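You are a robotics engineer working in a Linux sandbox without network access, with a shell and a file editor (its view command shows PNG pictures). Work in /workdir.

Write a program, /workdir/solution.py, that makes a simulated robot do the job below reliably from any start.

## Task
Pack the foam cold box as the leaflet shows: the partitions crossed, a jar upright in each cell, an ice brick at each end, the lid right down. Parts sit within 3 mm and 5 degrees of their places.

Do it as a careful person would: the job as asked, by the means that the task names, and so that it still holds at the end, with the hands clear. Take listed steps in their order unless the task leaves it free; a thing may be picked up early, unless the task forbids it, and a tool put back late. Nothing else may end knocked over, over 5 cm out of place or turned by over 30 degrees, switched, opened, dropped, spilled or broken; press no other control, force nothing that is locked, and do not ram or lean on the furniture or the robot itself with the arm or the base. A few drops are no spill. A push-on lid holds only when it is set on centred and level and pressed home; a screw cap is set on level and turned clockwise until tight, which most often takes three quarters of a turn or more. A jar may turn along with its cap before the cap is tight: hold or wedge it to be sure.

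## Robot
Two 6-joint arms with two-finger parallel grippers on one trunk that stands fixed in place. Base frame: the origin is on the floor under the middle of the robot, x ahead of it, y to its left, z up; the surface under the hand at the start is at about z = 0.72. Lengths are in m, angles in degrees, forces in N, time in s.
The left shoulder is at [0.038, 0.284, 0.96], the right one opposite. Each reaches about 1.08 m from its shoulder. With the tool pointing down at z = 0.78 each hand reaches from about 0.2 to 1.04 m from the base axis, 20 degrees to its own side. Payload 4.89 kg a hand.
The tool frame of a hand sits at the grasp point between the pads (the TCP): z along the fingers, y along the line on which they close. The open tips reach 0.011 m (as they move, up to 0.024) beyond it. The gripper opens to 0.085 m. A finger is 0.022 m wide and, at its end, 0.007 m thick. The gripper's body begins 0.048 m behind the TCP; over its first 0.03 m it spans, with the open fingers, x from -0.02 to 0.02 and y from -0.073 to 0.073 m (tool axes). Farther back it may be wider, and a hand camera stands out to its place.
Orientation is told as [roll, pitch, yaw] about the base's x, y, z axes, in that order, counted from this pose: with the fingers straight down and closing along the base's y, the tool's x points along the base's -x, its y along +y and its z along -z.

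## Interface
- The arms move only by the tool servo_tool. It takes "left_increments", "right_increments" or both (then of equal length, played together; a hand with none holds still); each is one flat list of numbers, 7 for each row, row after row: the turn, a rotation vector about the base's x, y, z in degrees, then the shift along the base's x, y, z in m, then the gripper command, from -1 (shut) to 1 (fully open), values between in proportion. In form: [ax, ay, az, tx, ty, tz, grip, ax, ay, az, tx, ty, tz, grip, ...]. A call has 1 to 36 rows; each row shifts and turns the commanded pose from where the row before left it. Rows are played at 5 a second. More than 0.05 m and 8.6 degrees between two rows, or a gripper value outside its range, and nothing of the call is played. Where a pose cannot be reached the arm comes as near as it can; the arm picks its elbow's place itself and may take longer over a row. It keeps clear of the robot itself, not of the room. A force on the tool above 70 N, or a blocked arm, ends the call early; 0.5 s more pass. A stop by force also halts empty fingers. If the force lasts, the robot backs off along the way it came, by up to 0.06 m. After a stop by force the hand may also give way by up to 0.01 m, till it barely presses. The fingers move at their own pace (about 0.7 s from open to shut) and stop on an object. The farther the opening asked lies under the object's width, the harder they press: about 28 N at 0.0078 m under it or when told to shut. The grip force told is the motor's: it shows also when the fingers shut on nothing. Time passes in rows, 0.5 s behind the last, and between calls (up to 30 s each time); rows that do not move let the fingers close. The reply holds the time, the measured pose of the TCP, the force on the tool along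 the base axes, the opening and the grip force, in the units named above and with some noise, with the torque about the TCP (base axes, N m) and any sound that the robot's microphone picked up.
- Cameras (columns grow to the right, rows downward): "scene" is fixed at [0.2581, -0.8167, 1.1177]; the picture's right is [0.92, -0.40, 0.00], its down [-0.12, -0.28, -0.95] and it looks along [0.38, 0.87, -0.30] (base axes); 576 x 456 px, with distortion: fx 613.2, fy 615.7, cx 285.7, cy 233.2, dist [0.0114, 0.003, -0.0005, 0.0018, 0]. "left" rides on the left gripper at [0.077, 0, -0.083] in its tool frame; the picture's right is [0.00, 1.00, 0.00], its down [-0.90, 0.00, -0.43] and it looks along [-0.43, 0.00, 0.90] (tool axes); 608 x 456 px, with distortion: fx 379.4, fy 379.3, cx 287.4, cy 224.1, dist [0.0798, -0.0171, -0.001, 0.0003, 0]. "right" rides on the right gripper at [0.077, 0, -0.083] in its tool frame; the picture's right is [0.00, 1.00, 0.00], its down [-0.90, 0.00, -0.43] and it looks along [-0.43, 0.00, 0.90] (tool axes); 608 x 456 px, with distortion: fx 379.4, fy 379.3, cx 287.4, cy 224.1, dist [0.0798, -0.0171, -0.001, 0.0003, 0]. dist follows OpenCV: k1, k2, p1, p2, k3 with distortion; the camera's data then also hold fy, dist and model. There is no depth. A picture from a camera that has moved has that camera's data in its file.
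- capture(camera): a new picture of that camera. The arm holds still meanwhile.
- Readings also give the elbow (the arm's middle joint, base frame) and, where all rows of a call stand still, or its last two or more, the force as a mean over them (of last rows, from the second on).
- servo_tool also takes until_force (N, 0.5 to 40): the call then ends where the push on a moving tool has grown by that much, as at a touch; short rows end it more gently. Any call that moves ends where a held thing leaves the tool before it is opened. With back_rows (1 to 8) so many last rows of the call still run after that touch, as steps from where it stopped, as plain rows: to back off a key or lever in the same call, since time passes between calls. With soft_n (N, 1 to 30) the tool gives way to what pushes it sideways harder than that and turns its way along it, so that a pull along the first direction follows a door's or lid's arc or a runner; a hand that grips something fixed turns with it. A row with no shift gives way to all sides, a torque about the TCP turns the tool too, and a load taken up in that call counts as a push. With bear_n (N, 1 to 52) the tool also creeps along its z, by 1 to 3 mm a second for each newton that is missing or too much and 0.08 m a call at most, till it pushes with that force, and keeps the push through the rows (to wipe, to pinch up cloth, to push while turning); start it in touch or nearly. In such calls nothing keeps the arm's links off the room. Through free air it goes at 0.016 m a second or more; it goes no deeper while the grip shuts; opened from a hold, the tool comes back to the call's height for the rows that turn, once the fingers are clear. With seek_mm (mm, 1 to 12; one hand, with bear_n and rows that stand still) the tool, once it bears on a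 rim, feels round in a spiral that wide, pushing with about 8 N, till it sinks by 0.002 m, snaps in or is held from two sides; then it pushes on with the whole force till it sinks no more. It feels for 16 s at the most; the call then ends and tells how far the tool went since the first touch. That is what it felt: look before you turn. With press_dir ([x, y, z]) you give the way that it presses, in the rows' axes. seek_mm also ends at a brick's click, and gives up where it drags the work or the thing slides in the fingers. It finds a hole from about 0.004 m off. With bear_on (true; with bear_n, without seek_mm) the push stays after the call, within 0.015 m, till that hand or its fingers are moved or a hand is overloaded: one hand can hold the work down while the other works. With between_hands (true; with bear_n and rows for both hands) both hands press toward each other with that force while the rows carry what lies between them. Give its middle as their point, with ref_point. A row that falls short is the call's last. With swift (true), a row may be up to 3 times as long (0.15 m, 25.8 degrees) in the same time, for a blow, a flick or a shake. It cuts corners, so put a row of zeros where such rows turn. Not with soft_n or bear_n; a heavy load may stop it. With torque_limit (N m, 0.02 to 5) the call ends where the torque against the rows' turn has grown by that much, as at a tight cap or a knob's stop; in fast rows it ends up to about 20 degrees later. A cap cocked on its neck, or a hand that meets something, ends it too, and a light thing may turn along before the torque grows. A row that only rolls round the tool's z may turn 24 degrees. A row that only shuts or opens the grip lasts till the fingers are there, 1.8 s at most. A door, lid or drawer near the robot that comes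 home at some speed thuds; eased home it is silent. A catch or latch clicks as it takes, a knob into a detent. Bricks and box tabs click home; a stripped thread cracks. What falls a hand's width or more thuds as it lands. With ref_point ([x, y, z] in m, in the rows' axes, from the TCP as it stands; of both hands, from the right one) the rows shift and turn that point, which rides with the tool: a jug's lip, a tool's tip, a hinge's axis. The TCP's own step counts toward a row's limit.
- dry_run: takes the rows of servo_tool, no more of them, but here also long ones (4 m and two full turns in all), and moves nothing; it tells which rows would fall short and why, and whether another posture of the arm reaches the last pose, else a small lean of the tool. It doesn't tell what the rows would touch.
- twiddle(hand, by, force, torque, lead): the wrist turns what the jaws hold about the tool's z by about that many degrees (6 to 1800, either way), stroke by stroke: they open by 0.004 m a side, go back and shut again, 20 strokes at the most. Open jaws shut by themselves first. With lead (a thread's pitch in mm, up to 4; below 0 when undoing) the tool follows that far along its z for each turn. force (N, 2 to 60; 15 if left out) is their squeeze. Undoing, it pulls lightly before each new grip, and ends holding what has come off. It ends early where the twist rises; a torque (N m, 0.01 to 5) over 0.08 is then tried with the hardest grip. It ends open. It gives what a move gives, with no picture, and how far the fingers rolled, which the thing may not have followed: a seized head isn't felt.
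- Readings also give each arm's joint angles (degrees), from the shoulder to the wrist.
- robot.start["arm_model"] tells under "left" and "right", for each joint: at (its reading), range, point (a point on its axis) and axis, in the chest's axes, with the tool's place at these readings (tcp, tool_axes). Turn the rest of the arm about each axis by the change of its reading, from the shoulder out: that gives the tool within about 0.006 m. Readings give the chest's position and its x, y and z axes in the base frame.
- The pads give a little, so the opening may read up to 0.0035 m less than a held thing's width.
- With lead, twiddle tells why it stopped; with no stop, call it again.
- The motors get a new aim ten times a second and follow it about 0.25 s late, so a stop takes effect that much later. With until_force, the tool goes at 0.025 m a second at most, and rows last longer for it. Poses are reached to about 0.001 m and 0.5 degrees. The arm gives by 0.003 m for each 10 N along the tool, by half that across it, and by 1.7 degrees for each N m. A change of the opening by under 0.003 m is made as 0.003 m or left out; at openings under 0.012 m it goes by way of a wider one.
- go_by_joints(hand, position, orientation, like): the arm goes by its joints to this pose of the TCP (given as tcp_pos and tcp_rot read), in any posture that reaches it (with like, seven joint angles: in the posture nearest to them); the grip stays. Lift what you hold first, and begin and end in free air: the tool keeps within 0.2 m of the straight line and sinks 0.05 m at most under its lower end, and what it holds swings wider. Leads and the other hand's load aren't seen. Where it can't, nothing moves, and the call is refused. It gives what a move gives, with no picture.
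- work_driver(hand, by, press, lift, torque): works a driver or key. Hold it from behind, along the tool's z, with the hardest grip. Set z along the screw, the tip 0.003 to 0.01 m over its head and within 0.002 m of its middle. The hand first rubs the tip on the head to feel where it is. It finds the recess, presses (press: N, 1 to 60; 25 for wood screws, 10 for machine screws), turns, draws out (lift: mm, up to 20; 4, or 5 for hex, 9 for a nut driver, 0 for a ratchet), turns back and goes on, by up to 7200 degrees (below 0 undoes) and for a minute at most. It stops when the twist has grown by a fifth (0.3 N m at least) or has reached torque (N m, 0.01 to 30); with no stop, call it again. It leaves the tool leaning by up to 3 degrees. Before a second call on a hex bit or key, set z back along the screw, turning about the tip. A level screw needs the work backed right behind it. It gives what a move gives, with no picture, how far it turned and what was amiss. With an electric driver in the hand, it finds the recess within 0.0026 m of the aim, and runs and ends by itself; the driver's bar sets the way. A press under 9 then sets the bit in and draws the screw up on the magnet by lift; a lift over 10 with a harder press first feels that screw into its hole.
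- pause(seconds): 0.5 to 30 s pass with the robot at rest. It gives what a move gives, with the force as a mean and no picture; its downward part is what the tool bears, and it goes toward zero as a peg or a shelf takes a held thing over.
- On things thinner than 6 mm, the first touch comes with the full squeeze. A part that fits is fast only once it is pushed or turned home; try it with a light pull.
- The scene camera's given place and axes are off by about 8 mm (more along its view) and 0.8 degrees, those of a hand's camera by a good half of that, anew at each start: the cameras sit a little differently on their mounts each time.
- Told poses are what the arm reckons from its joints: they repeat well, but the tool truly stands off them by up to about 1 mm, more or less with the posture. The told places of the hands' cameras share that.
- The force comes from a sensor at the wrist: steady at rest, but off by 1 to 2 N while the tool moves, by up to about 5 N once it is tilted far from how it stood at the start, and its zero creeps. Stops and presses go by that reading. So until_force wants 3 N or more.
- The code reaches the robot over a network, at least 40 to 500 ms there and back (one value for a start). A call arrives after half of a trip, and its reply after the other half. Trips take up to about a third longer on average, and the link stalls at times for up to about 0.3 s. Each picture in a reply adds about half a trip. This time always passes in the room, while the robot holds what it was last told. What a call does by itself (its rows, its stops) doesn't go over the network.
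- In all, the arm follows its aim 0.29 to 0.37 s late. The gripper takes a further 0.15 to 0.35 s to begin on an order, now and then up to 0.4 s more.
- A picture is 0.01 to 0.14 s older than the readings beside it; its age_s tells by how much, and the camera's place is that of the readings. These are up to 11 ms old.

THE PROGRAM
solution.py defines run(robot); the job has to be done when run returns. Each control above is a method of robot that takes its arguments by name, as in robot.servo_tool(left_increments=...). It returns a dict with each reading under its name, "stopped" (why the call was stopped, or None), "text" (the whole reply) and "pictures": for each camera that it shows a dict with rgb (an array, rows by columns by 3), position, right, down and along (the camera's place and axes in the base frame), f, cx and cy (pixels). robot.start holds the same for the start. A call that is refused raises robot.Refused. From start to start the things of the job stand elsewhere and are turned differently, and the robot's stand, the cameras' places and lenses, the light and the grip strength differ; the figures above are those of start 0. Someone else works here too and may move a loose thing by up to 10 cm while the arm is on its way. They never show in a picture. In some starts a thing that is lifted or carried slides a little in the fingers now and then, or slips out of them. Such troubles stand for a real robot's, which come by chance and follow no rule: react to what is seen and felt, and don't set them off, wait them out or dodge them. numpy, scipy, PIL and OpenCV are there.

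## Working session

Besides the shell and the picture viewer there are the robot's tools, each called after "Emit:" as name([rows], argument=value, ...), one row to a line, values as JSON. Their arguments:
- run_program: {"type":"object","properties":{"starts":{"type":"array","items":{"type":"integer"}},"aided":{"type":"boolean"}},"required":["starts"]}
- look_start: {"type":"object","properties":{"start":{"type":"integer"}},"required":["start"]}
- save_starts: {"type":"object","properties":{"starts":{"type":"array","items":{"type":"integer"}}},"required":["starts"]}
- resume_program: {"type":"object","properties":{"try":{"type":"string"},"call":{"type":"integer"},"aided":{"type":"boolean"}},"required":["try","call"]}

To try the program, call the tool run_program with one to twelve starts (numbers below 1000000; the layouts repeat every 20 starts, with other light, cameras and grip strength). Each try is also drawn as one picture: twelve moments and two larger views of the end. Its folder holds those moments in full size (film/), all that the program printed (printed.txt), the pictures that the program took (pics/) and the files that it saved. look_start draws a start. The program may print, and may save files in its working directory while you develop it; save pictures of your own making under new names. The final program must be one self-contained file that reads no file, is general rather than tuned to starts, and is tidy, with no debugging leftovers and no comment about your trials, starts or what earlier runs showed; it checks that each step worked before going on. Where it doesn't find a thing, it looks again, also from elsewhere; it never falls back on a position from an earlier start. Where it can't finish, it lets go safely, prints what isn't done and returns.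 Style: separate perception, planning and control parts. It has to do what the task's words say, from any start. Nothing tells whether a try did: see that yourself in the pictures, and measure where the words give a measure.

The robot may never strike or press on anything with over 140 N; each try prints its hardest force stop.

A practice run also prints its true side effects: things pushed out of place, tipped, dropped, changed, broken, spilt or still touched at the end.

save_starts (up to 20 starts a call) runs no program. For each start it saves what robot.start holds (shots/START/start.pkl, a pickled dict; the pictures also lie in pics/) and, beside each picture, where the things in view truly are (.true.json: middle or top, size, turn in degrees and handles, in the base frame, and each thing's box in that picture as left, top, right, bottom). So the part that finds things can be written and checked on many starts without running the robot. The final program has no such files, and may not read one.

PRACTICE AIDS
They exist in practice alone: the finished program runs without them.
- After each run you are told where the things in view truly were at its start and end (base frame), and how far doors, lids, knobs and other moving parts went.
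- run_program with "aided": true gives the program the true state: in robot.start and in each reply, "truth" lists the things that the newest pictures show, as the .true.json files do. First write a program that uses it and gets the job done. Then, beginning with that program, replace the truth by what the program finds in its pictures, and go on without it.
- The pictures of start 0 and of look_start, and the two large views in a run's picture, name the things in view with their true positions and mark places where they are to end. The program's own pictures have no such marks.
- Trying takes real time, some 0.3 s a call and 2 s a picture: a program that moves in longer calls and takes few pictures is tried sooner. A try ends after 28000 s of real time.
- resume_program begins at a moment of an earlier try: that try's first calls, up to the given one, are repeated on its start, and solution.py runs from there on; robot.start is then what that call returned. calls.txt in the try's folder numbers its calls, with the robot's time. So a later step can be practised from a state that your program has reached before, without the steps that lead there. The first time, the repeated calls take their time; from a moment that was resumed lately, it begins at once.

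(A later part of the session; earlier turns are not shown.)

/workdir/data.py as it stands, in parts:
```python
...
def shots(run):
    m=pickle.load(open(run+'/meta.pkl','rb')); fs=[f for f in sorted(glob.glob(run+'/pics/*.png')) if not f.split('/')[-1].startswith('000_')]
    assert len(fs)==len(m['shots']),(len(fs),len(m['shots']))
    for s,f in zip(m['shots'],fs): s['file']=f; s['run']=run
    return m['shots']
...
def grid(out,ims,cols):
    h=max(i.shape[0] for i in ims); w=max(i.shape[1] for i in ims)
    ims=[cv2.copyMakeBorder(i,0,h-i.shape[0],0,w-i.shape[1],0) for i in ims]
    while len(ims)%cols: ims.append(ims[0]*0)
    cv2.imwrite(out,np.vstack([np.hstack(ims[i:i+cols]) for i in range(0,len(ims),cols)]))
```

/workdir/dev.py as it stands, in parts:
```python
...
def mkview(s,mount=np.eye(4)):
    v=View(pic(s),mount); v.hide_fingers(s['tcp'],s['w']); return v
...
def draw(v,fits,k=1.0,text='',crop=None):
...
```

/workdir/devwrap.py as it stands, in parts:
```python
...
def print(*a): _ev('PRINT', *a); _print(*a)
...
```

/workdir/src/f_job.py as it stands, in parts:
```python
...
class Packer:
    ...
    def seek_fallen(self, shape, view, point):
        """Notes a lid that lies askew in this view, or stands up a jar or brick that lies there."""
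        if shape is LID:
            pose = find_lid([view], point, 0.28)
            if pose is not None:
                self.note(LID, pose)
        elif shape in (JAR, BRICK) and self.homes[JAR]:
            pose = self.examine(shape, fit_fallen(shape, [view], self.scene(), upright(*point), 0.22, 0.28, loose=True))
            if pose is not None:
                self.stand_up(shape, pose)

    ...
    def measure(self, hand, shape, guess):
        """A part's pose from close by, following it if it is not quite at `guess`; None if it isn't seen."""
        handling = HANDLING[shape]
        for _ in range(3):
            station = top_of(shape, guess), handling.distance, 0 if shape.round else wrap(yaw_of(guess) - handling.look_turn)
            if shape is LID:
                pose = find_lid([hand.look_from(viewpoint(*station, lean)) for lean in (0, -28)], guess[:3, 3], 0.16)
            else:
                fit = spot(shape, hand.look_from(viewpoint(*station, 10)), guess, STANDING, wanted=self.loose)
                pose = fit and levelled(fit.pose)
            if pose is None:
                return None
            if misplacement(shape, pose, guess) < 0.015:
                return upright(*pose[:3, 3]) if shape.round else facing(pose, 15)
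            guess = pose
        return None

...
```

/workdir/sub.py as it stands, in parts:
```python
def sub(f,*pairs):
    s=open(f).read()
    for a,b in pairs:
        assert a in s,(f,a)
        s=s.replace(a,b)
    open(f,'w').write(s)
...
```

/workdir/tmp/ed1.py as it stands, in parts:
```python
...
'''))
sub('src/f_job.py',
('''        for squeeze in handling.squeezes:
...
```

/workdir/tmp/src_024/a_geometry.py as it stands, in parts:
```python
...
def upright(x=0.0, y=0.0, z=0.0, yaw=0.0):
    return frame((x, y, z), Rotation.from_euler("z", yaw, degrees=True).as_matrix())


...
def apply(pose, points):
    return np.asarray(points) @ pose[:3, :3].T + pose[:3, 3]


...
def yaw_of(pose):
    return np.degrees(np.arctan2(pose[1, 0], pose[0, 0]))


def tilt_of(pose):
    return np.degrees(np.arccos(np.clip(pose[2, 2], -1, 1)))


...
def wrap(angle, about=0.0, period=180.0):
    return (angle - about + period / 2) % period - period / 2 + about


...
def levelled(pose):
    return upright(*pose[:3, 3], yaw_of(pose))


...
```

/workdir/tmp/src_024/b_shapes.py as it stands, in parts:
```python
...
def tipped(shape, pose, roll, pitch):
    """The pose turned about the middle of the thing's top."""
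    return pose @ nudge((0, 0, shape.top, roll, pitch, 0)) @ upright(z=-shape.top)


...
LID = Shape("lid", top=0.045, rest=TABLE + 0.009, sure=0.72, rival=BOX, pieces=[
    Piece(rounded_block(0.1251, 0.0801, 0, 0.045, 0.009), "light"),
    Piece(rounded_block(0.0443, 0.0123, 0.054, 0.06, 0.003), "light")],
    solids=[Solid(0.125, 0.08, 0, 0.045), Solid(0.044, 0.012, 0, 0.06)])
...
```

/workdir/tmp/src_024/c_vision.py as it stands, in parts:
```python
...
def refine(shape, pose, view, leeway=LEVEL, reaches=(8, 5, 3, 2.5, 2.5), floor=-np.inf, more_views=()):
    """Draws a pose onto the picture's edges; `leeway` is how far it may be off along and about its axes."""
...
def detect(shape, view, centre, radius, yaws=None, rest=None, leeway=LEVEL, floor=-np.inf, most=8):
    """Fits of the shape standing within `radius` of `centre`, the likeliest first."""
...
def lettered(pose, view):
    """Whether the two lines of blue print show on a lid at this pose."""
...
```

```bash
cd /workdir && cat src/c_vision.py
```

```text
class View:
    """A hand camera's picture, with the parts of it that are hidden."""

    def __init__(self, picture, mount=np.eye(4)):
        u, _, vt = np.linalg.svd(np.array([picture["right"], picture["down"], picture["along"]], float).T)
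        self.told = frame(picture["position"], u @ vt)
        self.pose = self.told @ mount
        self.focal = np.array([picture["f"], picture.get("fy", picture["f"])])
        self.centre = np.array([picture["cx"], picture["cy"]])
        self.distortion = picture.get("dist", np.zeros(5))
        self.rgb = cv2.GaussianBlur(np.asarray(picture["rgb"], np.float32), (0, 0), 0.7)
        self.clear = np.zeros(self.rgb.shape[:2], np.float32)
        self.clear[3:-3, 3:-3] = 1
        self.channels = {}

    def flat(self, points, camera=None):
        """Points as an ideal camera of focal length 1 sees them."""
        camera = self.pose if camera is None else camera
        local = (points - camera[:3, 3]) @ camera[:3, :3]
        return local[..., :2] / np.maximum(local[..., 2:], 0.005)

    def project(self, points, camera=None):
        x, y = np.moveaxis(self.flat(points, camera), -1, 0)
        k1, k2, p1, p2, k3 = self.distortion
        r2 = np.minimum(x * x + y * y, 1.5)
        radial = 1 + r2 * (k1 + r2 * (k2 + r2 * k3))
        bent = [x * radial + 2 * p1 * x * y + p2 * (r2 + 2 * x * x),
                y * radial + 2 * p2 * x * y + p1 * (r2 + 2 * y * y)]
        return np.stack(bent, -1) * self.focal + self.centre

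    def hide(self, points, margin=6):
        hull = cv2.convexHull(np.clip(self.project(points), -5000, 5000).astype(np.int32))
        cv2.fillConvexPoly(self.clear, hull, 0)
        cv2.polylines(self.clear, [hull], True, 0, 2 * margin)

    def hide_fingers(self, tool, opening):
        tip, inner = tip_length(opening), opening / 2
        finger = [(0.011, inner, tip), (0.011, inner + 0.008, tip), (0.014, inner + 0.016, tip - 0.016),
                  (0.016, inner + 0.02, tip - 0.04), (-0.011, inner, tip), (-0.02, inner, -0.048)]
        linkage = [(0.02, inner, tip - 0.04), (0.02, inner + 0.03, tip - 0.04), (0.02, 0.075, -0.048),
                   (-0.02, 0.075, -0.048), (-0.02, inner - 0.012, -0.048)]
        for part, side in itertools.product((finger, linkage), (-1, 1)):
            self.hide(apply(tool, np.array(part) * (1, side, 1)))

    def channel(self, name):
        if name not in self.channels:
            total = self.rgb.sum(axis=2) + 20
            self.channels[name] = np.log(total) if name == "light" else self.rgb @ np.float32(HUES[name]) / total
        return self.channels[name]

    def paints(self):
        """How much each pixel looks like each paint, from -1 to 1; near 0 where it is too dark to tell."""
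        levels = np.log(self.rgb + 6)
        colour = levels[..., ::2] - levels[..., 1:2]
        brightness = self.rgb.sum(axis=2)
        neutral = (np.abs(colour).max(axis=2) < 0.35) & (brightness >= np.median(brightness))
        colour -= np.median(colour[neutral], axis=0) if neutral.any() else 0
        likeness = []
        for first, last, width in COLOURS.values():
            span, offset = np.subtract(last, first), colour - first
            offset = offset - np.clip(offset @ span / (span @ span), 0, 1)[..., None] * span
            likeness.append(2 / (1 + ((offset ** 2).sum(axis=2) / width ** 2) ** 3) - 1)
        plain = np.minimum(-np.max(likeness, axis=0), 0.1)
        return np.float32([plain, *likeness] * np.clip(brightness / 50 - 0.3, 0, 1))

    def without_parts(self):
        """The same view with everything hidden that has the colours of the jars and bricks."""
        vivid = cv2.morphologyEx(np.uint8(self.paints[0] < -0.3), cv2.MORPH_OPEN, np.ones((5, 5)))
        view = copy.copy(self)
        view.clear = self.clear * (cv2.dilate(cv2.morphologyEx(vivid, cv2.MORPH_CLOSE, np.ones((25, 25))), np.ones((5, 5))) == 0)
        return view


def sample(image, pixels):
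    """Interpolates an image at pixel positions of any shape; zero outside it."""
    grid = np.float32(np.clip(pixels, -100, 5000)).reshape(len(pixels), -1, 2)
    return cv2.remap(image, grid[..., 0], grid[..., 1], cv2.INTER_LINEAR).reshape(pixels.shape[:-1])


def outline(piece, pose, view, spacing):
    """Points of the piece's silhouette, about `spacing` pixels apart, and its direction at them."""
    flat = view.flat(apply(pose, piece.points)) * view.focal
    ring = cv2.convexHull(np.float32(flat), returnPoints=False)[:, 0]
    ring = np.append(ring, ring[0])
    run = np.append(0, np.cumsum(np.linalg.norm(np.diff(flat[ring], axis=0), axis=1)))
    count = int(np.clip(run[-1] / spacing, 16, 400))
    stations = (np.arange(count) + 0.5) * run[-1] / count
    side = np.searchsorted(run, stations) - 1
    corners = piece.points[ring]
    along = corners[side + 1] - corners[side]
    points = corners[side] + along * ((stations - run[side]) / np.diff(run)[side])[:, None]
    return points, along / np.linalg.norm(along, axis=1, keepdims=True)


def outward(start, end):
    """Unit normals of an outline's steps from `start` to `end`."""
    step = end - start
    return step[:, ::-1] * (1, -1) / np.maximum(np.linalg.norm(step, axis=1, keepdims=True), 1e-12)


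@dataclass
class Edges:
    """Visible outline points of a shape and the edges found beside them."""
    points: np.ndarray
    normals: np.ndarray
    pixels: np.ndarray
    found: np.ndarray
    visible: float

    def misfit(self, view, pose, camera=None):
        return ((view.project(apply(pose, self.points), camera) - self.pixels) * self.normals).sum(axis=1)


def find_edges(shape, pose, view, reach, floor=-np.inf):
    """Looks `reach` pixels to both sides of the outline above the height `floor`."""
    offsets = np.arange(-reach - 1, reach + 1.1, 0.5)
    columns, total = [], 0
    for piece in shape.pieces:
        points, along = outline(piece, pose, view, spacing=5)
        placed = apply(pose, points)
        pixels = view.project(placed)
        normals = outward(pixels, view.project(apply(pose, points + 1e-4 * along)))
        total += np.sum(placed[:, 2] > floor)
        keep = (placed[:, 2] > floor) & (sample(view.clear, pixels[:, None])[:, 0] > 0.99)
        if not keep.any():
            continue
        points, pixels, normals = points[keep], pixels[keep], normals[keep]
        across = pixels[:, None] + offsets[:, None] * normals[:, None]
        strip = across[:, :, None] + np.arange(-2, 3)[:, None] * (normals[:, ::-1] * (1, -1))[:, None, None]
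        profile = sample(view.channel(piece.channel), strip).mean(axis=2)
        slope = piece.sign * (profile[:, :-2] - profile[:, 2:]) / EDGE_SLOPE[piece.channel]
        before, middle, after = slope[:, :-2], slope[:, 1:-1], slope[:, 2:]
        peak = (middle > 1) & (middle >= before) & (middle > after) & (sample(view.clear, across)[:, 2:-2] > 0.5)
        merit = peak * np.sqrt(np.abs(middle)) * np.exp(-(offsets[2:-2] / reach) ** 2)
        best = np.arange(len(points)), merit.argmax(axis=1)
        bend = np.minimum(before[best] - 2 * middle[best] + after[best], -1e-6)
        offset = offsets[2:-2][best[1]] + 0.25 * np.clip((before[best] - after[best]) / bend, -1, 1)
        columns.append((points, normals, pixels + offset[:, None] * normals, merit[best] > 0))
    if not columns:
        return Edges(np.zeros((0, 3)), np.zeros((0, 2)), np.zeros((0, 2)), np.zeros(0, bool), 0.0)
    points, normals, pixels, found = (np.concatenate(column) for column in zip(*columns))
    return Edges(points, normals, pixels, found, len(points) / total)


@dataclass
class Fit:
    pose: np.ndarray
    visible: float      # the share of the outline that is in view
    support: float      # the share of that which lies on edges
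    weakest: float      # the same, for the ends or the sides alone, whichever is less
    edges: Edges = field(repr=False)


LEVEL = np.array([0.01, 0.01, 0.0002, 0.02, 0.02, 5.0])
FREE = np.array([0.01, 0.01, 0.005, 1.5, 1.5, 5.0])


def refine(shape, pose, view, leeway=LEVEL, reaches=(8, 5, 3, 2.5, 2.5), floor=-np.inf, more_views=()):
    """Draws a pose onto the picture's edges; `leeway` is how far it may be off along and about its axes."""
    pivot = upright(z=shape.top)
    leeway = np.array(leeway) * ((1, 1, 1, 1, 1, 1e-3) if shape.round else 1)

    def moved(step):
        return pose @ pivot @ nudge(step * leeway) @ upright(z=-shape.top)

    step = np.zeros(6)
    for reach in reaches:
        seen = [(find_edges(shape, moved(step), each, reach, floor), each) for each in (view, *more_views)]
        misfit, *others = (np.concatenate([edges.misfit(each, trial) for edges, each in seen])
                           for trial in map(moved, [step, *(step + 0.01 * np.eye(6))]))
        slopes = (others - misfit).T / 0.01
        found, change = np.concatenate([edges.found for edges, _ in seen]), np.zeros(6)
        for scale in np.geomspace(reach, reach / 4, 5):
            weights = 0.3 * found / (1 + ((misfit + slopes @ change) / scale) ** 2) ** 2
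            weighted = slopes.T * weights
            change = np.linalg.solve(weighted @ slopes + np.eye(6), -weighted @ misfit - step)
        step += change
    return judge(shape, moved(step), view, floor)


def judge(shape, pose, view, floor=-np.inf):
    edges = find_edges(shape, pose, view, 2.5, floor)
    misfit = edges.misfit(view, pose)
    edges.found &= np.abs(misfit) < 1.6
    glare = sample(view.channel("light"), edges.pixels[:, None])[:, 0] > np.log(755) if len(misfit) else False
    weights = np.where(glare & ~edges.found, 0.33, 1.0)
    support = edges.found.sum() / max(weights.sum(), 1)
    say = np.array([edges.misfit(view, pose @ upright(*shift)) - misfit for shift in np.eye(2) * 1e-4]) ** 2
    say *= weights / (say.sum(axis=0) + 1e-12)
    weakest = np.min((say @ edges.found + 3 * support) / (say.sum(axis=1) + 3))
    return Fit(pose, edges.visible, support, weakest, edges)


class Plan:
    """A view redrawn as seen from straight above, true to scale at one height."""
    CELL = 0.002

    def __init__(self, view, height, centre, half):
        self.view, self.height = view, height
        self.size = 2 * int(half / self.CELL) + 1
        self.corner = np.asarray(centre[:2]) - self.size // 2 * self.CELL
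        rows, columns = np.mgrid[:self.size, :self.size] * self.CELL
        self.pixels = view.project(np.stack([columns + self.corner[0], rows + self.corner[1],
                                             np.full_like(rows, height)], -1))
        self.clear = cv2.erode(np.float32(sample(view.clear, self.pixels) > 0.99), np.ones((5, 5)))
        self.fields = {}

    def cells(self, points):
        eye = self.view.pose[:3, 3]
        on_plane = eye + (points - eye) * ((self.height - eye[2]) / (points[:, 2:] - eye[2]))
        return (on_plane[:, :2] - self.corner) / self.CELL

    def directions(self, name):
        """Which way the channel grows at each cell: a unit vector at an edge, shorter elsewhere."""
        if name not in self.fields:
            image = sample(cv2.GaussianBlur(self.view.channel(name), (0, 0), 1.0), self.pixels)
            growth = np.stack([cv2.Sobel(image, -1, 1, 0), cv2.Sobel(image, -1, 0, 1)], -1) / 8
            length = np.sqrt((growth ** 2).sum(axis=2) + (1.5 * EDGE_SLOPE[name]) ** 2)
            self.fields[name] = cv2.GaussianBlur(growth * (self.clear / length)[..., None], (0, 0), 0.7)
        return self.fields[name]

    def likeness(self, shape, pose, span, floor):
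        """How well the shape's outline agrees with the edges, for shifts of up to `span` cells."""
        total, count = np.zeros((2 * span + 1, 2 * span + 1), np.float32), 1
        for piece in shape.pieces:
            points, along = outline(piece, pose, self.view, spacing=9)
            placed = apply(pose, points)
            above = placed[:, 2] > floor
            cells = self.cells(placed[above])
            normals = outward(cells, self.cells(apply(pose, points + 1e-4 * along)[above]))
            directions = self.directions(piece.channel)
            windows = np.lib.stride_tricks.sliding_window_view(directions, total.shape, axis=(0, 1))
            first = np.clip(np.round(cells).astype(int) - span, 0, len(windows) - 1)
            total += piece.sign * np.tensordot(np.float32(normals), windows[first[:, 1], first[:, 0]], 2)
            count += len(cells)
        return total / count


def detect(shape, view, centre, radius, yaws=None, rest=None, leeway=LEVEL, floor=-np.inf, most=8):
    """Fits of the shape standing within `radius` of `centre`, the likeliest first."""
    rest = shape.rest if rest is None else rest
    extent = np.linalg.norm(shape.points[:, :2], axis=1).max()
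    if shape.round:
        yaws = [0.0]
    elif yaws is None:
        yaws = np.arange(0, 180, np.degrees(0.006 / extent))
    span = int(min(radius, 0.04) / Plan.CELL)
    plan = Plan(view, rest + shape.top, centre, radius + extent + 0.1)
    tiles = int(np.ceil(radius / 0.08 - 0.5))
    guesses = []
    for shift in itertools.product(np.arange(-tiles, tiles + 1) * 0.08, repeat=2):
        x, y = np.add(centre[:2], shift)
        if np.any(np.abs(view.flat(np.array([x, y, plan.height]))) > (0.9, 0.7)):
            continue
        scores = np.array([plan.likeness(shape, upright(x, y, rest, yaw), span, floor) for yaw in yaws])
        best = scores.max(axis=0)
        for row, column in np.argwhere((best > 0.2) & (best == cv2.dilate(best, np.ones((7, 7))))):
            guesses.append((best[row, column], upright(x + (column - span) * Plan.CELL, y + (row - span) * Plan.CELL,
                                                       rest, yaws[scores[:, row, column].argmax()])))
    fits = []
    for _, guess in sorted(guesses, key=lambda guess: -guess[0]):
        if len(fits) < most and all(apart(guess, fit.pose) > 0.012 for fit in fits):
            fits.append(refine(shape, guess, view, leeway, (5, 3, 2.5, 2.5), floor))
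    return sorted(fits, key=lambda fit: -fit.support * np.sqrt(fit.visible))


def convincing(shape, fit, view):
    if fit.support < shape.sure or fit.weakest < 0.75 * shape.sure or fit.visible < 0.2:
        return False
    if shape.rival is None:
        return True
    yaws = yaw_of(fit.pose) + np.array([-2, 0, 2])
    return not any(rival.support > max(shape.rival.sure, fit.support - 0.04)
                   for rival in detect(shape.rival, view, fit.pose[:3, 3], 0.024, yaws, most=2))


def spot(shape, view, guess, leeway=LEVEL, rises=(0.0,), wanted=lambda pose: True, wide=True):
    """The thing at or near a guessed pose, or else the nearest one in the picture; None if there is none."""
    def search(radius, yaws, most):
        fits = [fit for rise in rises
                for fit in detect(shape, view, guess[:3, 3], radius, yaws, guess[2, 3] + rise, leeway, most=most)]
        if yaws is not None:
            fits.append(refine(shape, guess, view, leeway, (5, 3, 2.5, 2.5)))
        return [fit for fit in fits if wanted(fit.pose) and convincing(shape, fit, view)]

    fits = search(0.024, yaw_of(guess) + np.arange(-6, 7, 1.5), 2)
    if not fits and wide:
        fits = search(0.16, None, 6)
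    if not fits:
        return None
    nearest = min(fits, key=lambda fit: apart(fit.pose, guess))
    best = max((fit for fit in fits if apart(fit.pose, nearest.pose) < 0.03), key=lambda fit: fit.support)
    if abs(wrap(yaw_of(best.pose) - yaw_of(guess), period=360)) > 90:
        best.pose = best.pose @ upright(yaw=180)
    return best


def lettered(pose, view):
    """Whether the two lines of blue print show on a lid at this pose."""
    x = np.linspace(-0.06, 0.06, 80)[:, None]
    y = np.add.outer(np.add.outer((-0.047, 0.047), (-0.014, 0, 0.014)), np.linspace(-0.004, 0.004, 5))
    points = np.stack(np.broadcast_arrays(x, y[:, :, None], LID.top), -1)
    pixels = view.project(apply(pose, points))
    blue, light = (sample(view.channel(name), pixels).reshape(2, 3, 4, -1).mean(axis=3) for name in ("blue", "light"))
    return np.mean((blue[:, 1] - blue[:, ::2].max(axis=1) > 0.01) & (light.max(axis=1) - light[:, 1] < 0.5)) > 0.7


def find_lid(views, centre, radius):
    """The lid's pose, whether it lies level or leans on something; None if it doesn't show."""
    leeway = (0.02, 0.02, 0.02, 12, 12, 8)
    for view in views:
        rough = [fit.pose for rise in (0, 0.05) for fit in detect(LID, view, centre, radius, rest=LID.rest + rise, most=4)]
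        fits = [refine(LID, tipped(LID, pose, *lean), view, leeway, (20, 12, 8, 5, 3, 2.5, 2.5))
                for pose in rough for lean in ((0, 0), (0, 15), (0, -15), (20, 0), (-20, 0))]
        fits = [fit for fit in fits if fit.support > 0.62 and lettered(fit.pose, view)]
        if fits:
            others = [other for other in views if other is not view]
            pose = max(fits, key=lambda fit: fit.support).pose
            pose = refine(LID, pose, view, leeway, (12, 8, 5, 3, 2.5, 2.5), more_views=others).pose
            return levelled(pose) if tilt_of(pose) < 1 else pose
    return None


def fit_held(shape, view, pose):
    """A part in the fingers, which may have slid down and swung since it was at `pose`."""
    leeway, best = (0.002, 0.001, 0.004, 0.3, 1.5, 0.5), None
    for swing in (0, -6, 6, -12, 12):
        for slide in np.arange(0, 0.017, 0.004):
            fit = refine(shape, upright(z=-slide) @ tipped(shape, pose, 0, swing), view, leeway)
            best = fit if best is None or fit.support > best.support + 0.05 * bool(swing) else best
        if best.support > 0.8:
            break
    return best


def clings(shape, view, pose, gap):
    """Whether a part let go at `pose` has gone aside with one of the fingers, which opened by the vector `gap`."""
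    leeway = (0.001, 0.0007, 0.001, 0.3, 0.3, 0.3)
    stayed, *aside = (refine(shape, frame(side * gap) @ pose, view, leeway, (4, 2.5, 2.5)) for side in (0, -1, 1))
    return max(fit.support for fit in aside) > max(stayed.support, 0.6)


def fit_packed(shape, view, pose):
    """A part standing in the box at about `pose`, by what shows of its top; None if it isn't there."""
    floor = pose[2, 3] + shape.top - (0.016 if shape.round else 0.006)
    leeway = (0.003, 0.003, 0.0002, 0.02, 0.02, 2.0)
    fits = detect(shape, view, pose[:3, 3], 0.012, [yaw_of(pose)], pose[2, 3], leeway, floor, most=1)
    best = max(fits + [refine(shape, pose, view, leeway, (5, 3, 2.5, 2.5), floor)], key=lambda fit: fit.support)
    return best if best.support > 0.5 else None


def calibrate(views, fits):
    """The camera's true place on its mount and the box's pose, from views of the box; also the misfit in pixels."""
    leeway = np.array([0.004, 0.004, 0.007, 0.5, 0.5, 0.5])
    corners = BOX.pieces[0].points
    seen = [view.project(apply(fit.pose, corners)) for view, fit in zip(views, fits)]
    first = upright(*fits[0].pose[:2, 3], TABLE, yaw_of(fits[0].pose))

    def unpack(values):
        return nudge(values[:6] * leeway), first @ upright(values[6] / 100, values[7] / 100, 0, values[8])

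    def misfits(values):
        mount, box = unpack(values)
        return np.concatenate([(view.project(apply(box, corners), view.told @ mount) - pixels).ravel()
                               for view, pixels in zip(views, seen)])

    values = least_squares(lambda values: np.append(misfits(values), values[:6]), np.zeros(9), loss="soft_l1").x
    return (*unpack(values), np.sqrt(np.mean(misfits(values) ** 2)))


# ============================================================================
# Perception of a part that has fallen and may lie any way up: by its colours.
# ============================================================================

def cloud(scene, spacing):
    """Surface points of a list of (shape, pose), and their paints."""
    return (np.vstack([apply(pose, shape.skin(spacing)[0]) for shape, pose in scene]),
            np.concatenate([shape.skin(spacing)[2] for shape, _ in scene]))


class Traces:
    """The colours in a view that the known scene does not account for, and how far off that scene is."""

    def __init__(self, shape, view, scene):
        self.view, self.eye = view, view.pose[:3, 3]
        points, paints = cloud(scene, 0.002)
        ranges = np.linalg.norm(points - self.eye, axis=1)
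        nearest = np.full(view.clear.shape, 1e5, np.float32)
        np.minimum.at(nearest, self.pixels(points), np.round(ranges * 1000) * 8 + paints)
        nearest = cv2.erode(nearest, np.ones((5, 5)))
        self.range = np.where(view.clear > 0.5, nearest // 8 / 1000, 0)
        likeness = view.paints * view.clear
        for paint in range(1, len(PAINTS)):
            expected = cv2.dilate(np.uint8(nearest % 8 == paint), np.ones((7, 7))) > 0
            likeness[paint, expected] = np.minimum(likeness[paint, expected], 0)
        self.likeness = np.array([cv2.GaussianBlur(image, (0, 0), 2.0) for image in likeness])
        own = [paint for paint in set(shape.skin(0.008)[2]) if paint]
        self.coloured = np.float32(self.likeness[own].max(axis=0) > 0.3)

    def pixels(self, points):
        """Rows and columns; what is out of the picture falls on its hidden border."""
        pixels = np.clip(self.view.project(points) + 0.5, 0, np.array(self.view.clear.shape[::-1]) - 1).astype(int)
        return pixels[..., 1], pixels[..., 0]

    def haze(self, points):
        """How much of the shape's colours shows round each point."""
        return cv2.blur(self.coloured, (41, 41))[self.pixels(points)]

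    def spill(self, points, normals):
        """How much of the shape's colours shows just outside the outline of a skin."""
        sight = self.eye - points
        rim = np.abs((sight * normals).sum(axis=-1)) < 0.3 * np.linalg.norm(sight, axis=-1)
        return (rim * self.coloured[self.pixels(points + 0.008 * normals)]).sum(axis=-1) / (rim.sum(axis=-1) + 1)

    def compare(self, points, normals, paints):
        """The picture area that each point of a skin stands for, and how well its paint is matched."""
        sight = self.eye - points
        ranges = np.linalg.norm(sight, axis=-1)
        pixels = self.pixels(points)
        facing = np.maximum((sight * normals).sum(axis=-1), 0) / ranges * (ranges < self.range[pixels] + 0.005)
        return facing / ranges ** 2, np.maximum(self.likeness[(paints, *pixels)], -np.minimum(4 * facing ** 2, 1))


def fit_fallen(shape, views, scene, around, half_x, half_y, loose):
    """The pose of a part that is not in the known scene, in a rectangle round a pose; None if none shows.

    One that is `loose`, out of the box, has to show all of its colours.
    """
    traces = [Traces(shape, view, scene) for view in views]
    random = np.random.default_rng(0)

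    def voxels(points):
        cells = (points - on_table(around)[:3, 3] + (0.36, 0.36, 0.003)) / 0.003
        return tuple(np.moveaxis(np.clip(cells, 0, (239, 239, 79)).astype(int), -1, 0))

    taken = np.zeros((240, 240, 80), bool)
    taken[..., 0] = taken[voxels(cloud(scene, 0.002)[0])] = True
    ground = cv2.dilate(np.float32((taken * np.arange(80)).max(axis=2)), np.ones((5, 5)))

    def compare(places, turns, spacing):
        """As in Traces, with how far each pose is in doubt: smaller than what shows, inside something or in the air."""
        points, normals, paints = shape.skin(spacing)
        points, normals = (points - shape.middle) @ turns.mT + places[..., None, :], normals @ turns.mT
        area, match = np.moveaxis([trace.compare(points, normals, paints) for trace in traces], 1, 0)
        spill = np.mean([trace.spill(points, normals) for trace in traces], axis=0)
        cells = voxels(points - 0.004 * normals)
        hovering = np.maximum((cells[2] - ground[cells[:2]]).min(axis=-1) - 5, 0) / 6
        return area, match, paints, 1.5 * spill + 4 * taken[cells].mean(axis=-1) + hovering ** 2

    def merit(places, turns, spacing):
        area, match, _, doubt = compare(places, turns, spacing)
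        gain = (area * match).sum(axis=(0, -1))
        return gain - doubt * np.abs(gain)

    def moved(places, turns, steps):
        twists = Rotation.from_rotvec(0.35 * steps[..., 3:].reshape(-1, 3)).as_matrix()
        return places + 0.01 * steps[..., :3], turns @ twists.reshape(*steps.shape[:-1], 3, 3)

    places = apply(on_table(around), random.uniform((-half_x, -half_y, 0.013), (half_x, half_y, 0.125), (40000, 3)))
    pull = np.mean([trace.haze(places) for trace in traces], axis=0)
    if pull.max() < 0.15:
        return None
    places = random.choice(places, 2000, p=pull ** 3 / np.sum(pull ** 3))
    turns = Rotation.random(len(places), random).as_matrix()
    merits = merit(places, turns, 0.008)
    for size, keep in zip(np.geomspace(1, 0.15, 20), np.geomspace(80, 8, 20).astype(int)):
        best = np.argsort(-merits)[:keep]
        steps = random.normal(size=(keep, 24, 6)) * size
        steps[:, :2] = 0
        places, turns = moved(places[best, None], turns[best, None], steps)
        turns[:, 1] = turns[:, 1] @ DOWN
        merits = merit(places, turns, 0.008)
        best = np.arange(keep), merits.argmax(axis=1)
        places, turns, merits = places[best], turns[best], merits[best]
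    place, turn = places[merits.argmax()], turns[merits.argmax()]
    step, spread = np.zeros(6), 0.1 * np.eye(6)
    for _ in range(16):
        steps = random.multivariate_normal(step, spread, 100)
        best = steps[np.argsort(-merit(*moved(place, turn, steps), 0.003))[:16]]
        step, spread = best.mean(axis=0), (best - step).T @ (best - step) / len(best)
    place, turn = moved(place, turn, step)
    area, match, paints, doubt = compare(place, turn, 0.004)
    matched = np.array([(area * match)[:, paints == paint].sum(axis=1) for paint in set(paints) if paint])
    share = matched.sum(axis=0) / (area[:, paints > 0].sum(axis=1) + 1e-9) * (1 - doubt)
    pose = frame(place - turn @ shape.middle, turn)
    _note(shape, np.median(matched.sum(axis=0)), np.median(share), pose)
    if np.median(matched.sum(axis=0)) < 120 or np.median(share) < 0.25 or (loose and matched.sum(axis=1).min() < 0):
        return None
    return pose


def sharpen(shape, pose, views):
    """Draws a fallen part's pose onto the edges in several views, and tells a brick's top by its white cap."""
    def worth(pose):
        return sum(judge(outlined, pose, view).edges.found.sum() for view in views)

    def capped(pose):
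        cap = apply(pose, disc(0.004, shape.top + 0.001))
        sights = [relative(pose, view.pose)[:3, 3] - (0, 0, shape.top) for view in views]
        blues = [sample(view.paints[PAINTS.index("blue")], view.project(cap)[:, None]).mean() for view in views]
        return -sum(max(sight[2] / np.linalg.norm(sight), 0) * blue for sight, blue in zip(sights, blues))

    outlined = FALLEN_JAR if shape is JAR else replace(shape, pieces=shape.pieces[:1])
    leeway = (0.003, 0.003, 0.003, 5, 5, 5)
    pose = max([pose] + [refine(outlined, pose, views[0], leeway, (reach, 6, 4, 2.5, 2.5), more_views=views[1:]).pose
                         for reach in (6, 14)], key=worth)
    return pose if shape.round else max(pose, pose @ frame((0, 0, shape.top), DOWN), key=capped)


def _note(*a):
    pass
```

```bash
cd /workdir && cat data.py dev.py t26.py | head -120; python3 - <<'EOF'
import cv2,glob,numpy as np
fs=sorted(glob.glob('runs/024_start45/pics/*.png')); print(len(fs),fs[:5])
EOF
```

```text
import pickle,glob,cv2,numpy as np
def shots(run):
    m=pickle.load(open(run+'/meta.pkl','rb')); fs=[f for f in sorted(glob.glob(run+'/pics/*.png')) if not f.split('/')[-1].startswith('000_')]
    assert len(fs)==len(m['shots']),(len(fs),len(m['shots']))
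    for s,f in zip(m['shots'],fs): s['file']=f; s['run']=run
    return m['shots']
def pic(s): return dict(s['pic'],rgb=cv2.imread(s['file'])[:,:,::-1].copy())
def grid(out,ims,cols):
    h=max(i.shape[0] for i in ims); w=max(i.shape[1] for i in ims)
    ims=[cv2.copyMakeBorder(i,0,h-i.shape[0],0,w-i.shape[1],0) for i in ims]
    while len(ims)%cols: ims.append(ims[0]*0)
    cv2.imwrite(out,np.vstack([np.hstack(ims[i:i+cols]) for i in range(0,len(ims),cols)]))
import glob,time
exec(''.join(open(f).read() for f in sorted(glob.glob('/workdir/src/[abc]_*.py'))))
from data import *
NAMES={'foam cold box':BOX,'foam lid':LID,'short partition':SHORT_CARD,'long partition':LONG_CARD,'crab roe jar':JAR,'blue ice brick':BRICK}
def truths(T,shape):
    out=[]
    for t in T:
        if NAMES.get(t['name']) is shape:
            c=t['centre']; out.append(upright(c[0],c[1],c[2]-t['size'][2]/2,t['yaw']+(90 if shape is BRICK else 0)))
    return out
def mkview(s,mount=np.eye(4)):
    v=View(pic(s),mount); v.hide_fingers(s['tcp'],s['w']); return v
def err(p,t):
    d=relative(t,p); return np.r_[d[:3,3]*1000,wrap(yaw_of(d)),tilt_of(d)].round(1)
def draw(v,fits,k=1.0,text='',crop=None):
    im=v.rgb[:,:,::-1]; im=(np.clip(im/np.percentile(im,99.5),0,1)**.7*255).astype(np.uint8)
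    im=im.copy(); im[v.clear<.5]=im[v.clear<.5]//2+np.uint8([40,0,40])
    o=np.zeros(2)
    if crop: im=im[crop[1]:crop[3],crop[0]:crop[2]]; o=np.array(crop[:2])
    im=cv2.resize(im,None,fx=k,fy=k,interpolation=cv2.INTER_CUBIC)
    for f in fits:
        for p,ok in zip(v.project(apply(f.pose,f.edges.points)),f.edges.found):
            cv2.circle(im,tuple(np.round(((p-o+.5)*k-.5)*8).astype(int)),8,(0,255,0) if ok else (0,0,255),-1,cv2.LINE_AA,3)
    cv2.putText(im,text,(3,14),0,.5,(0,255,255)); return im
def calib_run(S,side,verbose=False):
    vs=[];fs=[];m=np.eye(4); ss=[]
    for s in S:
        if s['side']==side and s['name'].startswith('cal'):
            v=mkview(s,m); t=truths(s['truth'],BOX)[0]
            c=[f for dz in ((-.012,-.008,-.004,0,.004,.008,.012) if not vs else (-.003,0,.003)) for f in detect(BOX,v,t[:3,3],0.03,yaws=yaw_of(t)+np.arange(-3,4,1.5),rest=TABLE+dz,leeway=FREE,most=1)]
            f=max(c,key=lambda f:f.support)
            if verbose: print(s['name'],err(f.pose,t),round(f.visible,2),sorted([round(g.support,2) for g in c])[::-1])
            vs.append(v); fs.append(f); ss.append(s)
            m,b,rms=calibrate(vs,fs)
    if verbose: print(side,(m[:3,3]*1000).round(1),Rotation.from_matrix(m[:3,:3]).as_rotvec(degrees=True).round(2),err(b,t),round(rms,2))
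    return m,b,vs,fs,ss
from t24 import aim,CASES
from dev import *
import sys,multiprocessing as mp
def job(a):
    run,ks,d,rad=a
    S=[shots(run)[k] for k in ks]; V=[mkview(s,s['mount']) for s in S]; T=[t for t in S[0]['truth'] if t['name']=='foam lid']
    t0=time.time(); p=find_lid(V,aim(S[0],d),rad)
    vis=T and judge(LID,truths(T,LID)[0],V[0]).visible
    h='%s %s %s vis %s '%(run[5:],ks,S[0]['name'][-24:],vis and round(vis,2))
    if p is None: return h+('none' if not vis or vis<.6 else 'MISSED')
    if not T or np.linalg.norm(apply(p,(0,0,.03))-T[0]['centre'])>.02: return h+'FALSE %s %.0f'%(p[:3,3].round(3),tilt_of(p))
    t=T[0]; return h+'err %s yaw %.1f tilt %.1f/%d %.1fs'%(((apply(p,(0,0,.03))-t['centre'])*1000).round(1),wrap(yaw_of(p)-t['yaw']),tilt_of(p),t['tilt'],time.time()-t0)
if __name__=='__main__':
    if sys.argv[1]=='pairs':
        A=[('runs/017_start%d'%st,[k,k+2],.42,.16) for st,k in CASES]
        for r in sorted(glob.glob('runs/01[167]_*')):
            A+=[(r,[k],.29,.16) for k,s in enumerate(shots(r)) if 'close_box/take/measure' in s['name']][:1]
    else:
        A=[];seen=set()
        for r in sorted(glob.glob('runs/01[17]_*')):
            for k,s in enumerate(shots(r)):
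                key=(r,s['side'],tuple(s['tcp'][:2,3].round(1)))
                if 'survey' in s['name'] and key not in seen: seen.add(key); A.append((r,[k],.42,.28))
        print(len(A)); A=A[::int(sys.argv[2])]
    with mp.Pool(2) as P:
        for r in P.imap(job,A): print(r,flush=True)
156 ['runs/024_start45/pics/000_left.png', 'runs/024_start45/pics/000_right.png', 'runs/024_start45/pics/000_scene.png', 'runs/024_start45/pics/004_right.png', 'runs/024_start45/pics/007_right.png']
```

```bash
cd /workdir && cat > t34.py <<'EOF'
from dev import *
S=shots('runs/024_start45'); ims=[]
for k in (91,92,93,98,101,102,103,105,106):
    s=S[k]; v=mkview(s,s['mount']); ims.append(cv2.resize(draw(v,[],1,'%d %s'%(k,s['name'][-20:])),None,fx=.8,fy=.8))
grid('tmp/a.png',ims,3)
EOF
python3 t34.py
```

```text
(no output)
```

View /workdir/tmp/a.png

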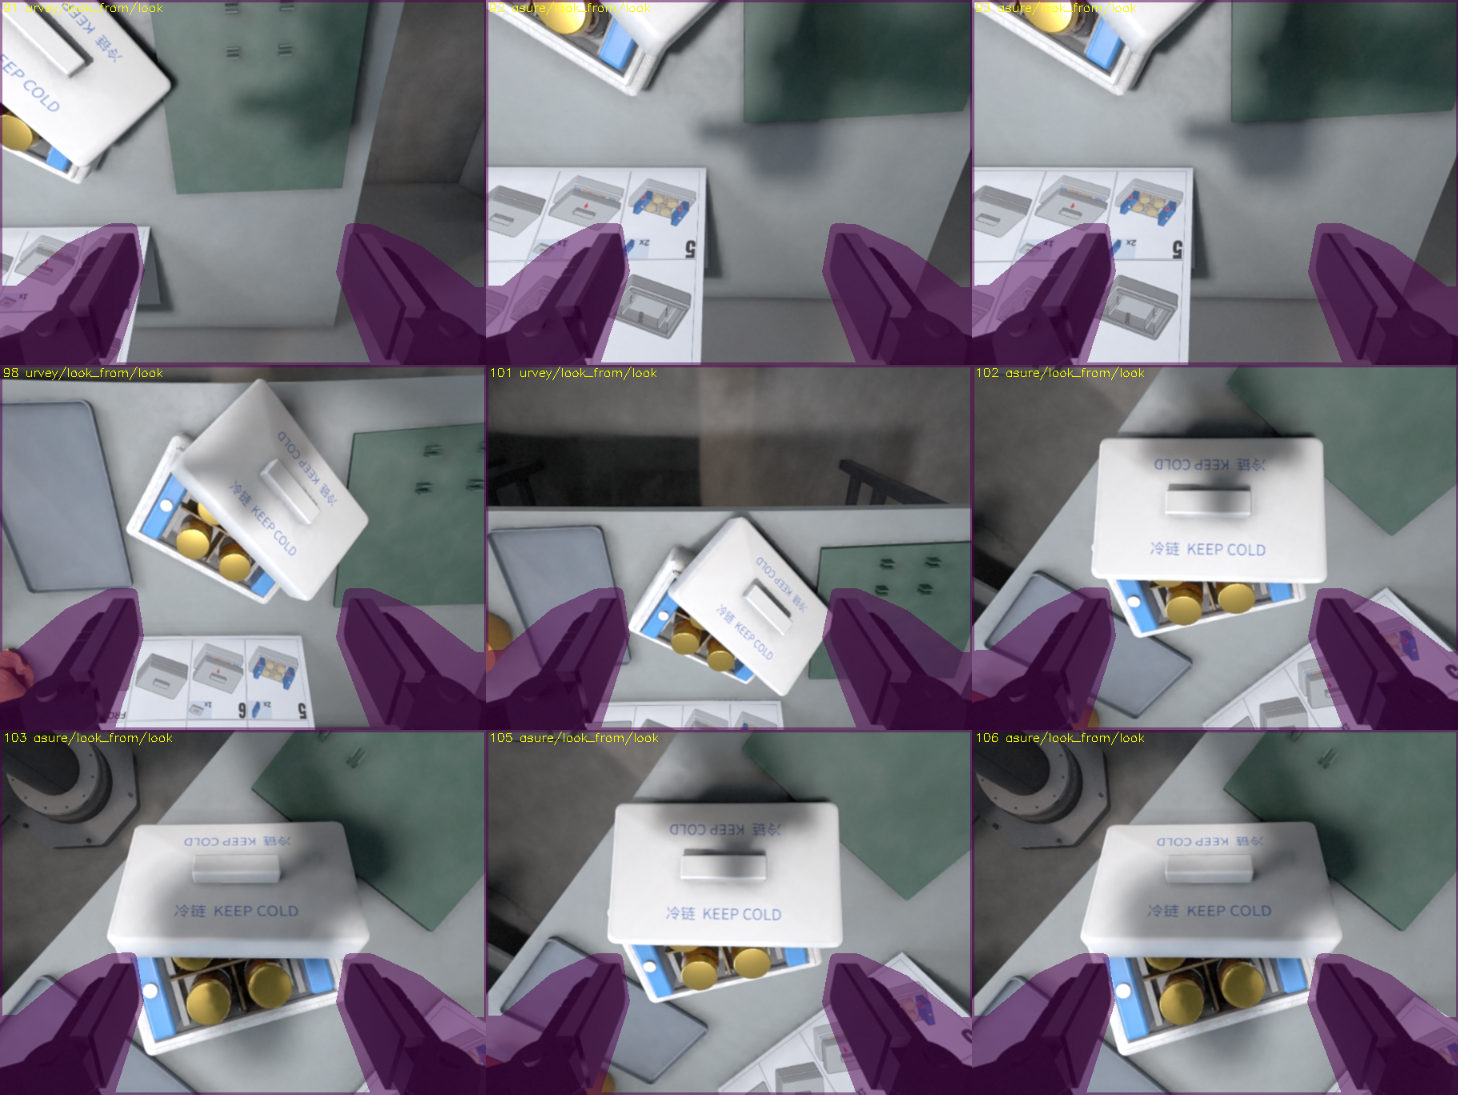

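```bash
cd /workdir && cat > tmp/ed2.py <<'EOF'
from sub import sub
sub('src/c_vision.py',
('''def find_lid(views, centre, radius):
    """The lid's pose, whether it lies level or leans on something; None if it doesn't show."""
    leeway = (0.02, 0.02, 0.02, 12, 12, 8)
    for view in views:
        rough = [fit.pose for rise in (0, 0.05) for fit in detect(LID, view, centre, radius, rest=LID.rest + rise, most=4)]
        fits = [refine(LID, tipped(LID, pose, *lean), view, leeway, (20, 12, 8, 5, 3, 2.5, 2.5))
                for pose in rough for lean in ((0, 0), (0, 15), (0, -15), (20, 0), (-20, 0))]
''', '''def find_lid(views, guess, radius):
    """The lid's pose near a guessed one, whether it lies level or leans on something; None if it doesn't show."""
    leeway = (0.02, 0.02, 0.02, 12, 12, 8)
    for view in views:
        starts = [tipped(LID, fit.pose, *lean) for rise in (0, 0.05)
                  for fit in detect(LID, view, guess[:3, 3], radius, rest=LID.rest + rise, most=4)
                  for lean in ((0, 0), (0, 15), (0, -15), (20, 0), (-20, 0), (35, 0), (-35, 0))]
        fits = [refine(LID, pose, view, leeway, (20, 12, 8, 5, 3, 2.5, 2.5)) for pose in starts + [guess]]
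'''))
sub('src/f_job.py',
('pose = find_lid([view], point, 0.28)', 'pose = find_lid([view], upright(*point), 0.28)'),
('for lean in (0, -28)], guess[:3, 3], 0.16)', 'for lean in (0, -28)], guess, 0.16)'))
EOF
PYTHONPATH=. python3 tmp/ed2.py && cat > t34.py <<'EOF'
from dev import *
S=shots('runs/024_start45')
def show(k,p):
    t=[t for t in S[k]['truth'] if t['name']=='foam lid'][0]
    print(k,None if p is None else (((apply(p,(0,0,.03))-t['centre'])*1000).round(1),round(wrap(yaw_of(p)-t['yaw']),1),round(tilt_of(p),1)),'%.1fs'%(time.time()-t0))
V=lambda k:mkview(S[k],S[k]['mount'])
for k,pt in ((91,(.8,.3)),(94,(.64,.3)),(98,(.7,.02)),(99,(.7,-.02)),(101,(.52,.02))):
    t0=time.time(); p=find_lid([V(k)],upright(*pt,.78),.28); show(k,p)
g=p
for ks in ((102,103),(105,106)):
    t0=time.time(); show(ks[0],find_lid([V(k) for k in ks],g,.16))
    t0=time.time(); show(ks[0],find_lid([V(k) for k in ks],levelled(g),.16))
EOF
python3 t34.py; cat src/a_geometry.py | sed -n 1,90p
```

```text
91 None 7.1s
94 None 7.1s
98 None 8.2s
99 None 8.8s
101 (array([-1.9, -0.7,  3.7]), np.float64(-0.3), np.float64(34.0)) 9.8s
102 (array([ 0.9, -0.4,  0.2]), np.float64(-0.0), np.float64(34.3)) 5.3s
102 None 8.7s
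105 (array([ 0.8, -0.3,  0.2]), np.float64(0.0), np.float64(34.3)) 4.2s
105 None 9.5s
import copy
import functools
import itertools
from collections import Counter
from dataclasses import dataclass, field, replace

import cv2
import numpy as np
from scipy.optimize import least_squares
from scipy.spatial.transform import Rotation

# ============================================================================
# Geometry: poses are 4 x 4 matrices, lengths are in m, angles in degrees.
# ============================================================================

TABLE = 0.72
DOWN = np.diag([-1.0, 1.0, -1.0])
CAMERA_PLACE = np.array([0.077, 0.0, -0.083])
FULL_OPENING = 0.085


def frame(position=(0, 0, 0), rotation=np.eye(3)):
    pose = np.eye(4)
    pose[:3, :3], pose[:3, 3] = rotation, position
    return pose


def upright(x=0.0, y=0.0, z=0.0, yaw=0.0):
    return frame((x, y, z), Rotation.from_euler("z", yaw, degrees=True).as_matrix())


def nudge(step):
    """Pose for a shift step[:3] and a rotation vector step[3:]."""
    return frame(step[:3], cv2.Rodrigues(np.radians(step[3:]))[0])


def apply(pose, points):
    return np.asarray(points) @ pose[:3, :3].T + pose[:3, 3]


def relative(origin, pose):
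    return np.linalg.inv(origin) @ pose


def yaw_of(pose):
    return np.degrees(np.arctan2(pose[1, 0], pose[0, 0]))


def tilt_of(pose):
    return np.degrees(np.arccos(np.clip(pose[2, 2], -1, 1)))


def twist_of(tool):
    """A tool's yaw, apart from its lean."""
    *_, z, w = Rotation.from_matrix(tool[:3, :3] @ DOWN).as_quat(canonical=True)
    return np.degrees(2 * np.arctan2(z, w))


def wrap(angle, about=0.0, period=180.0):
    return (angle - about + period / 2) % period - period / 2 + about


def apart(a, b):
    """Level distance between two poses."""
    return np.linalg.norm(a[:2, 3] - b[:2, 3])


def alike(a, b):
    """1 for equal poses, falling toward 0 as they differ by more than 0.03 m or 40 degrees."""
    change = relative(a, b)
    angle = np.degrees(Rotation.from_matrix(change[:3, :3]).magnitude())
    return np.exp(-(np.linalg.norm(change[:3, 3]) / 0.03) ** 2 - (angle / 40) ** 2)


def levelled(pose):
    return upright(*pose[:3, 3], yaw_of(pose))


def on_table(pose):
    return upright(*pose[:2, 3], TABLE, yaw_of(pose))


def tip_length(opening):
    """How far the finger tips reach beyond the TCP."""
    return np.interp(opening, [0.026, 0.048, 0.06, 0.085], [0.023, 0.022, 0.019, 0.011])
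```

```bash
cd /workdir && cat > t34.py <<'EOF'
from dev import *
S=shots('runs/024_start45')
def show(k,p):
    t=[t for t in S[k]['truth'] if t['name']=='foam lid'][0]
    print(k,None if p is None else (((apply(p,(0,0,.03))-t['centre'])*1000).round(1),round(wrap(yaw_of(p)-t['yaw']),1),round(tilt_of(p),1)),'%.1fs'%(time.time()-t0))
V=lambda k:mkview(S[k],S[k]['mount'])
leeway = (0.02, 0.02, 0.02, 12, 12, 8)
for k,pt,r in ((98,(.7,.02),.28),(99,(.7,-.02),.28),(100,(.86,-.06),.28),(101,(.52,.02),.28),(102,(.68,.08),.16),(103,(.68,.08),.16)):
    v=V(k); t0=time.time(); 
    for roll in (-30,30):
        lean=tipped(LID,np.eye(4),roll,0)
        sh=replace(LID,pieces=[replace(p,points=apply(lean,p.points)) for p in LID.pieces])
        fs=detect(sh,v,np.array([*pt,0]),r,rest=LID.rest+.035,most=2)
        for f in fs:
            g=refine(LID,f.pose@lean,v,leeway,(20,12,8,5,3,2.5,2.5))
            print('   ',roll,round(f.support,2),round(g.support,2),lettered(g.pose,v),end=' '); show(k,g.pose)
EOF
python3 t34.py
```

```text
    -30 0.68 0.95 True 98 (array([ 0.9, -0.6,  2.4]), np.float64(-0.3), np.float64(34.7)) 3.0s
    -30 0.32 0.61 True 98 (array([-9.4, -9.5,  4.3]), np.float64(-0.1), np.float64(35.5)) 3.0s
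    30 0.48 0.75 False 98 (array([  9.9, -10. , -11.9]), np.float64(-0.3), np.float64(10.6)) 6.0s
    30 0.35 0.51 False 98 (array([ 65.7, -73.9,  22.4]), np.float64(14.1), np.float64(35.3)) 6.0s
    -30 0.57 0.97 True 99 (array([ 1.1, -0.5,  2.2]), np.float64(-0.4), np.float64(34.5)) 3.3s
    -30 0.31 0.97 True 99 (array([ 1.1, -0.5,  2.1]), np.float64(-0.4), np.float64(34.5)) 3.3s
    30 0.49 0.47 False 99 (array([ 66.5, -78.5,  11.5]), np.float64(15.1), np.float64(32.7)) 6.6s
    30 0.45 0.65 False 99 (array([ 12.2, -12.3, -12.9]), np.float64(-0.4), np.float64(21.9)) 6.6s
    -30 0.39 0.46 False 100 (array([ 352.6, -120.8,    4.2]), np.float64(48.1), np.float64(37.8)) 3.0s
    -30 0.32 0.38 False 100 (array([ 78.8, -29.9,   4. ]), np.float64(15.0), np.float64(20.9)) 3.0s
    30 0.46 0.52 False 100 (array([ 316.4, -108.3,   30.8]), np.float64(42.1), np.float64(32.7)) 5.9s
    30 0.39 0.52 False 100 (array([ 355.1, -124.5,  -10.9]), np.float64(43.6), np.float64(16.0)) 6.0s
    -30 0.7 1.0 True 101 (array([-1.8, -0.7,  3.7]), np.float64(-0.3), np.float64(34.0)) 2.8s
    -30 0.47 1.0 True 101 (array([-1.9, -0.7,  3.8]), np.float64(-0.3), np.float64(34.0)) 2.9s
    30 0.39 0.33 False 101 (array([-87.5, -88.2,   3.7]), np.float64(42.6), np.float64(31.3)) 6.6s
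    30 0.4 0.43 False 101 (array([-94.9,  18.3,  24. ]), np.float64(48.8), np.float64(34.5)) 6.6s
    -30 0.62 0.98 True 102 (array([ 0.8, -0.4,  0.3]), np.float64(-0.0), np.float64(34.0)) 1.6s
    -30 0.3 0.5 True 102 (array([-36.7, -33.5,  -0.9]), np.float64(0.0), np.float64(34.3)) 1.6s
    30 0.3 0.43 False 102 (array([ 14.7, -34.1,   3.7]), np.float64(-1.1), np.float64(27.1)) 3.5s
    30 0.23 0.44 False 102 (array([ 24.6, -25.9,   3.2]), np.float64(-0.9), np.float64(27.0)) 3.5s
    -30 0.53 0.83 True 103 (array([ 1.5, -1.1,  1.1]), np.float64(-0.2), np.float64(33.8)) 1.3s
    -30 0.28 0.44 False 103 (array([-36.2, -37.7, -14.8]), np.float64(-0.4), np.float64(27.2)) 1.3s
    30 0.3 0.42 False 103 (array([-45.6, -73.2,   2.5]), np.float64(-0.7), np.float64(38.9)) 3.0s
    30 0.28 0.36 False 103 (array([-40.1,  20.2,  31.4]), np.float64(75.5), np.float64(39.6)) 3.0s
```

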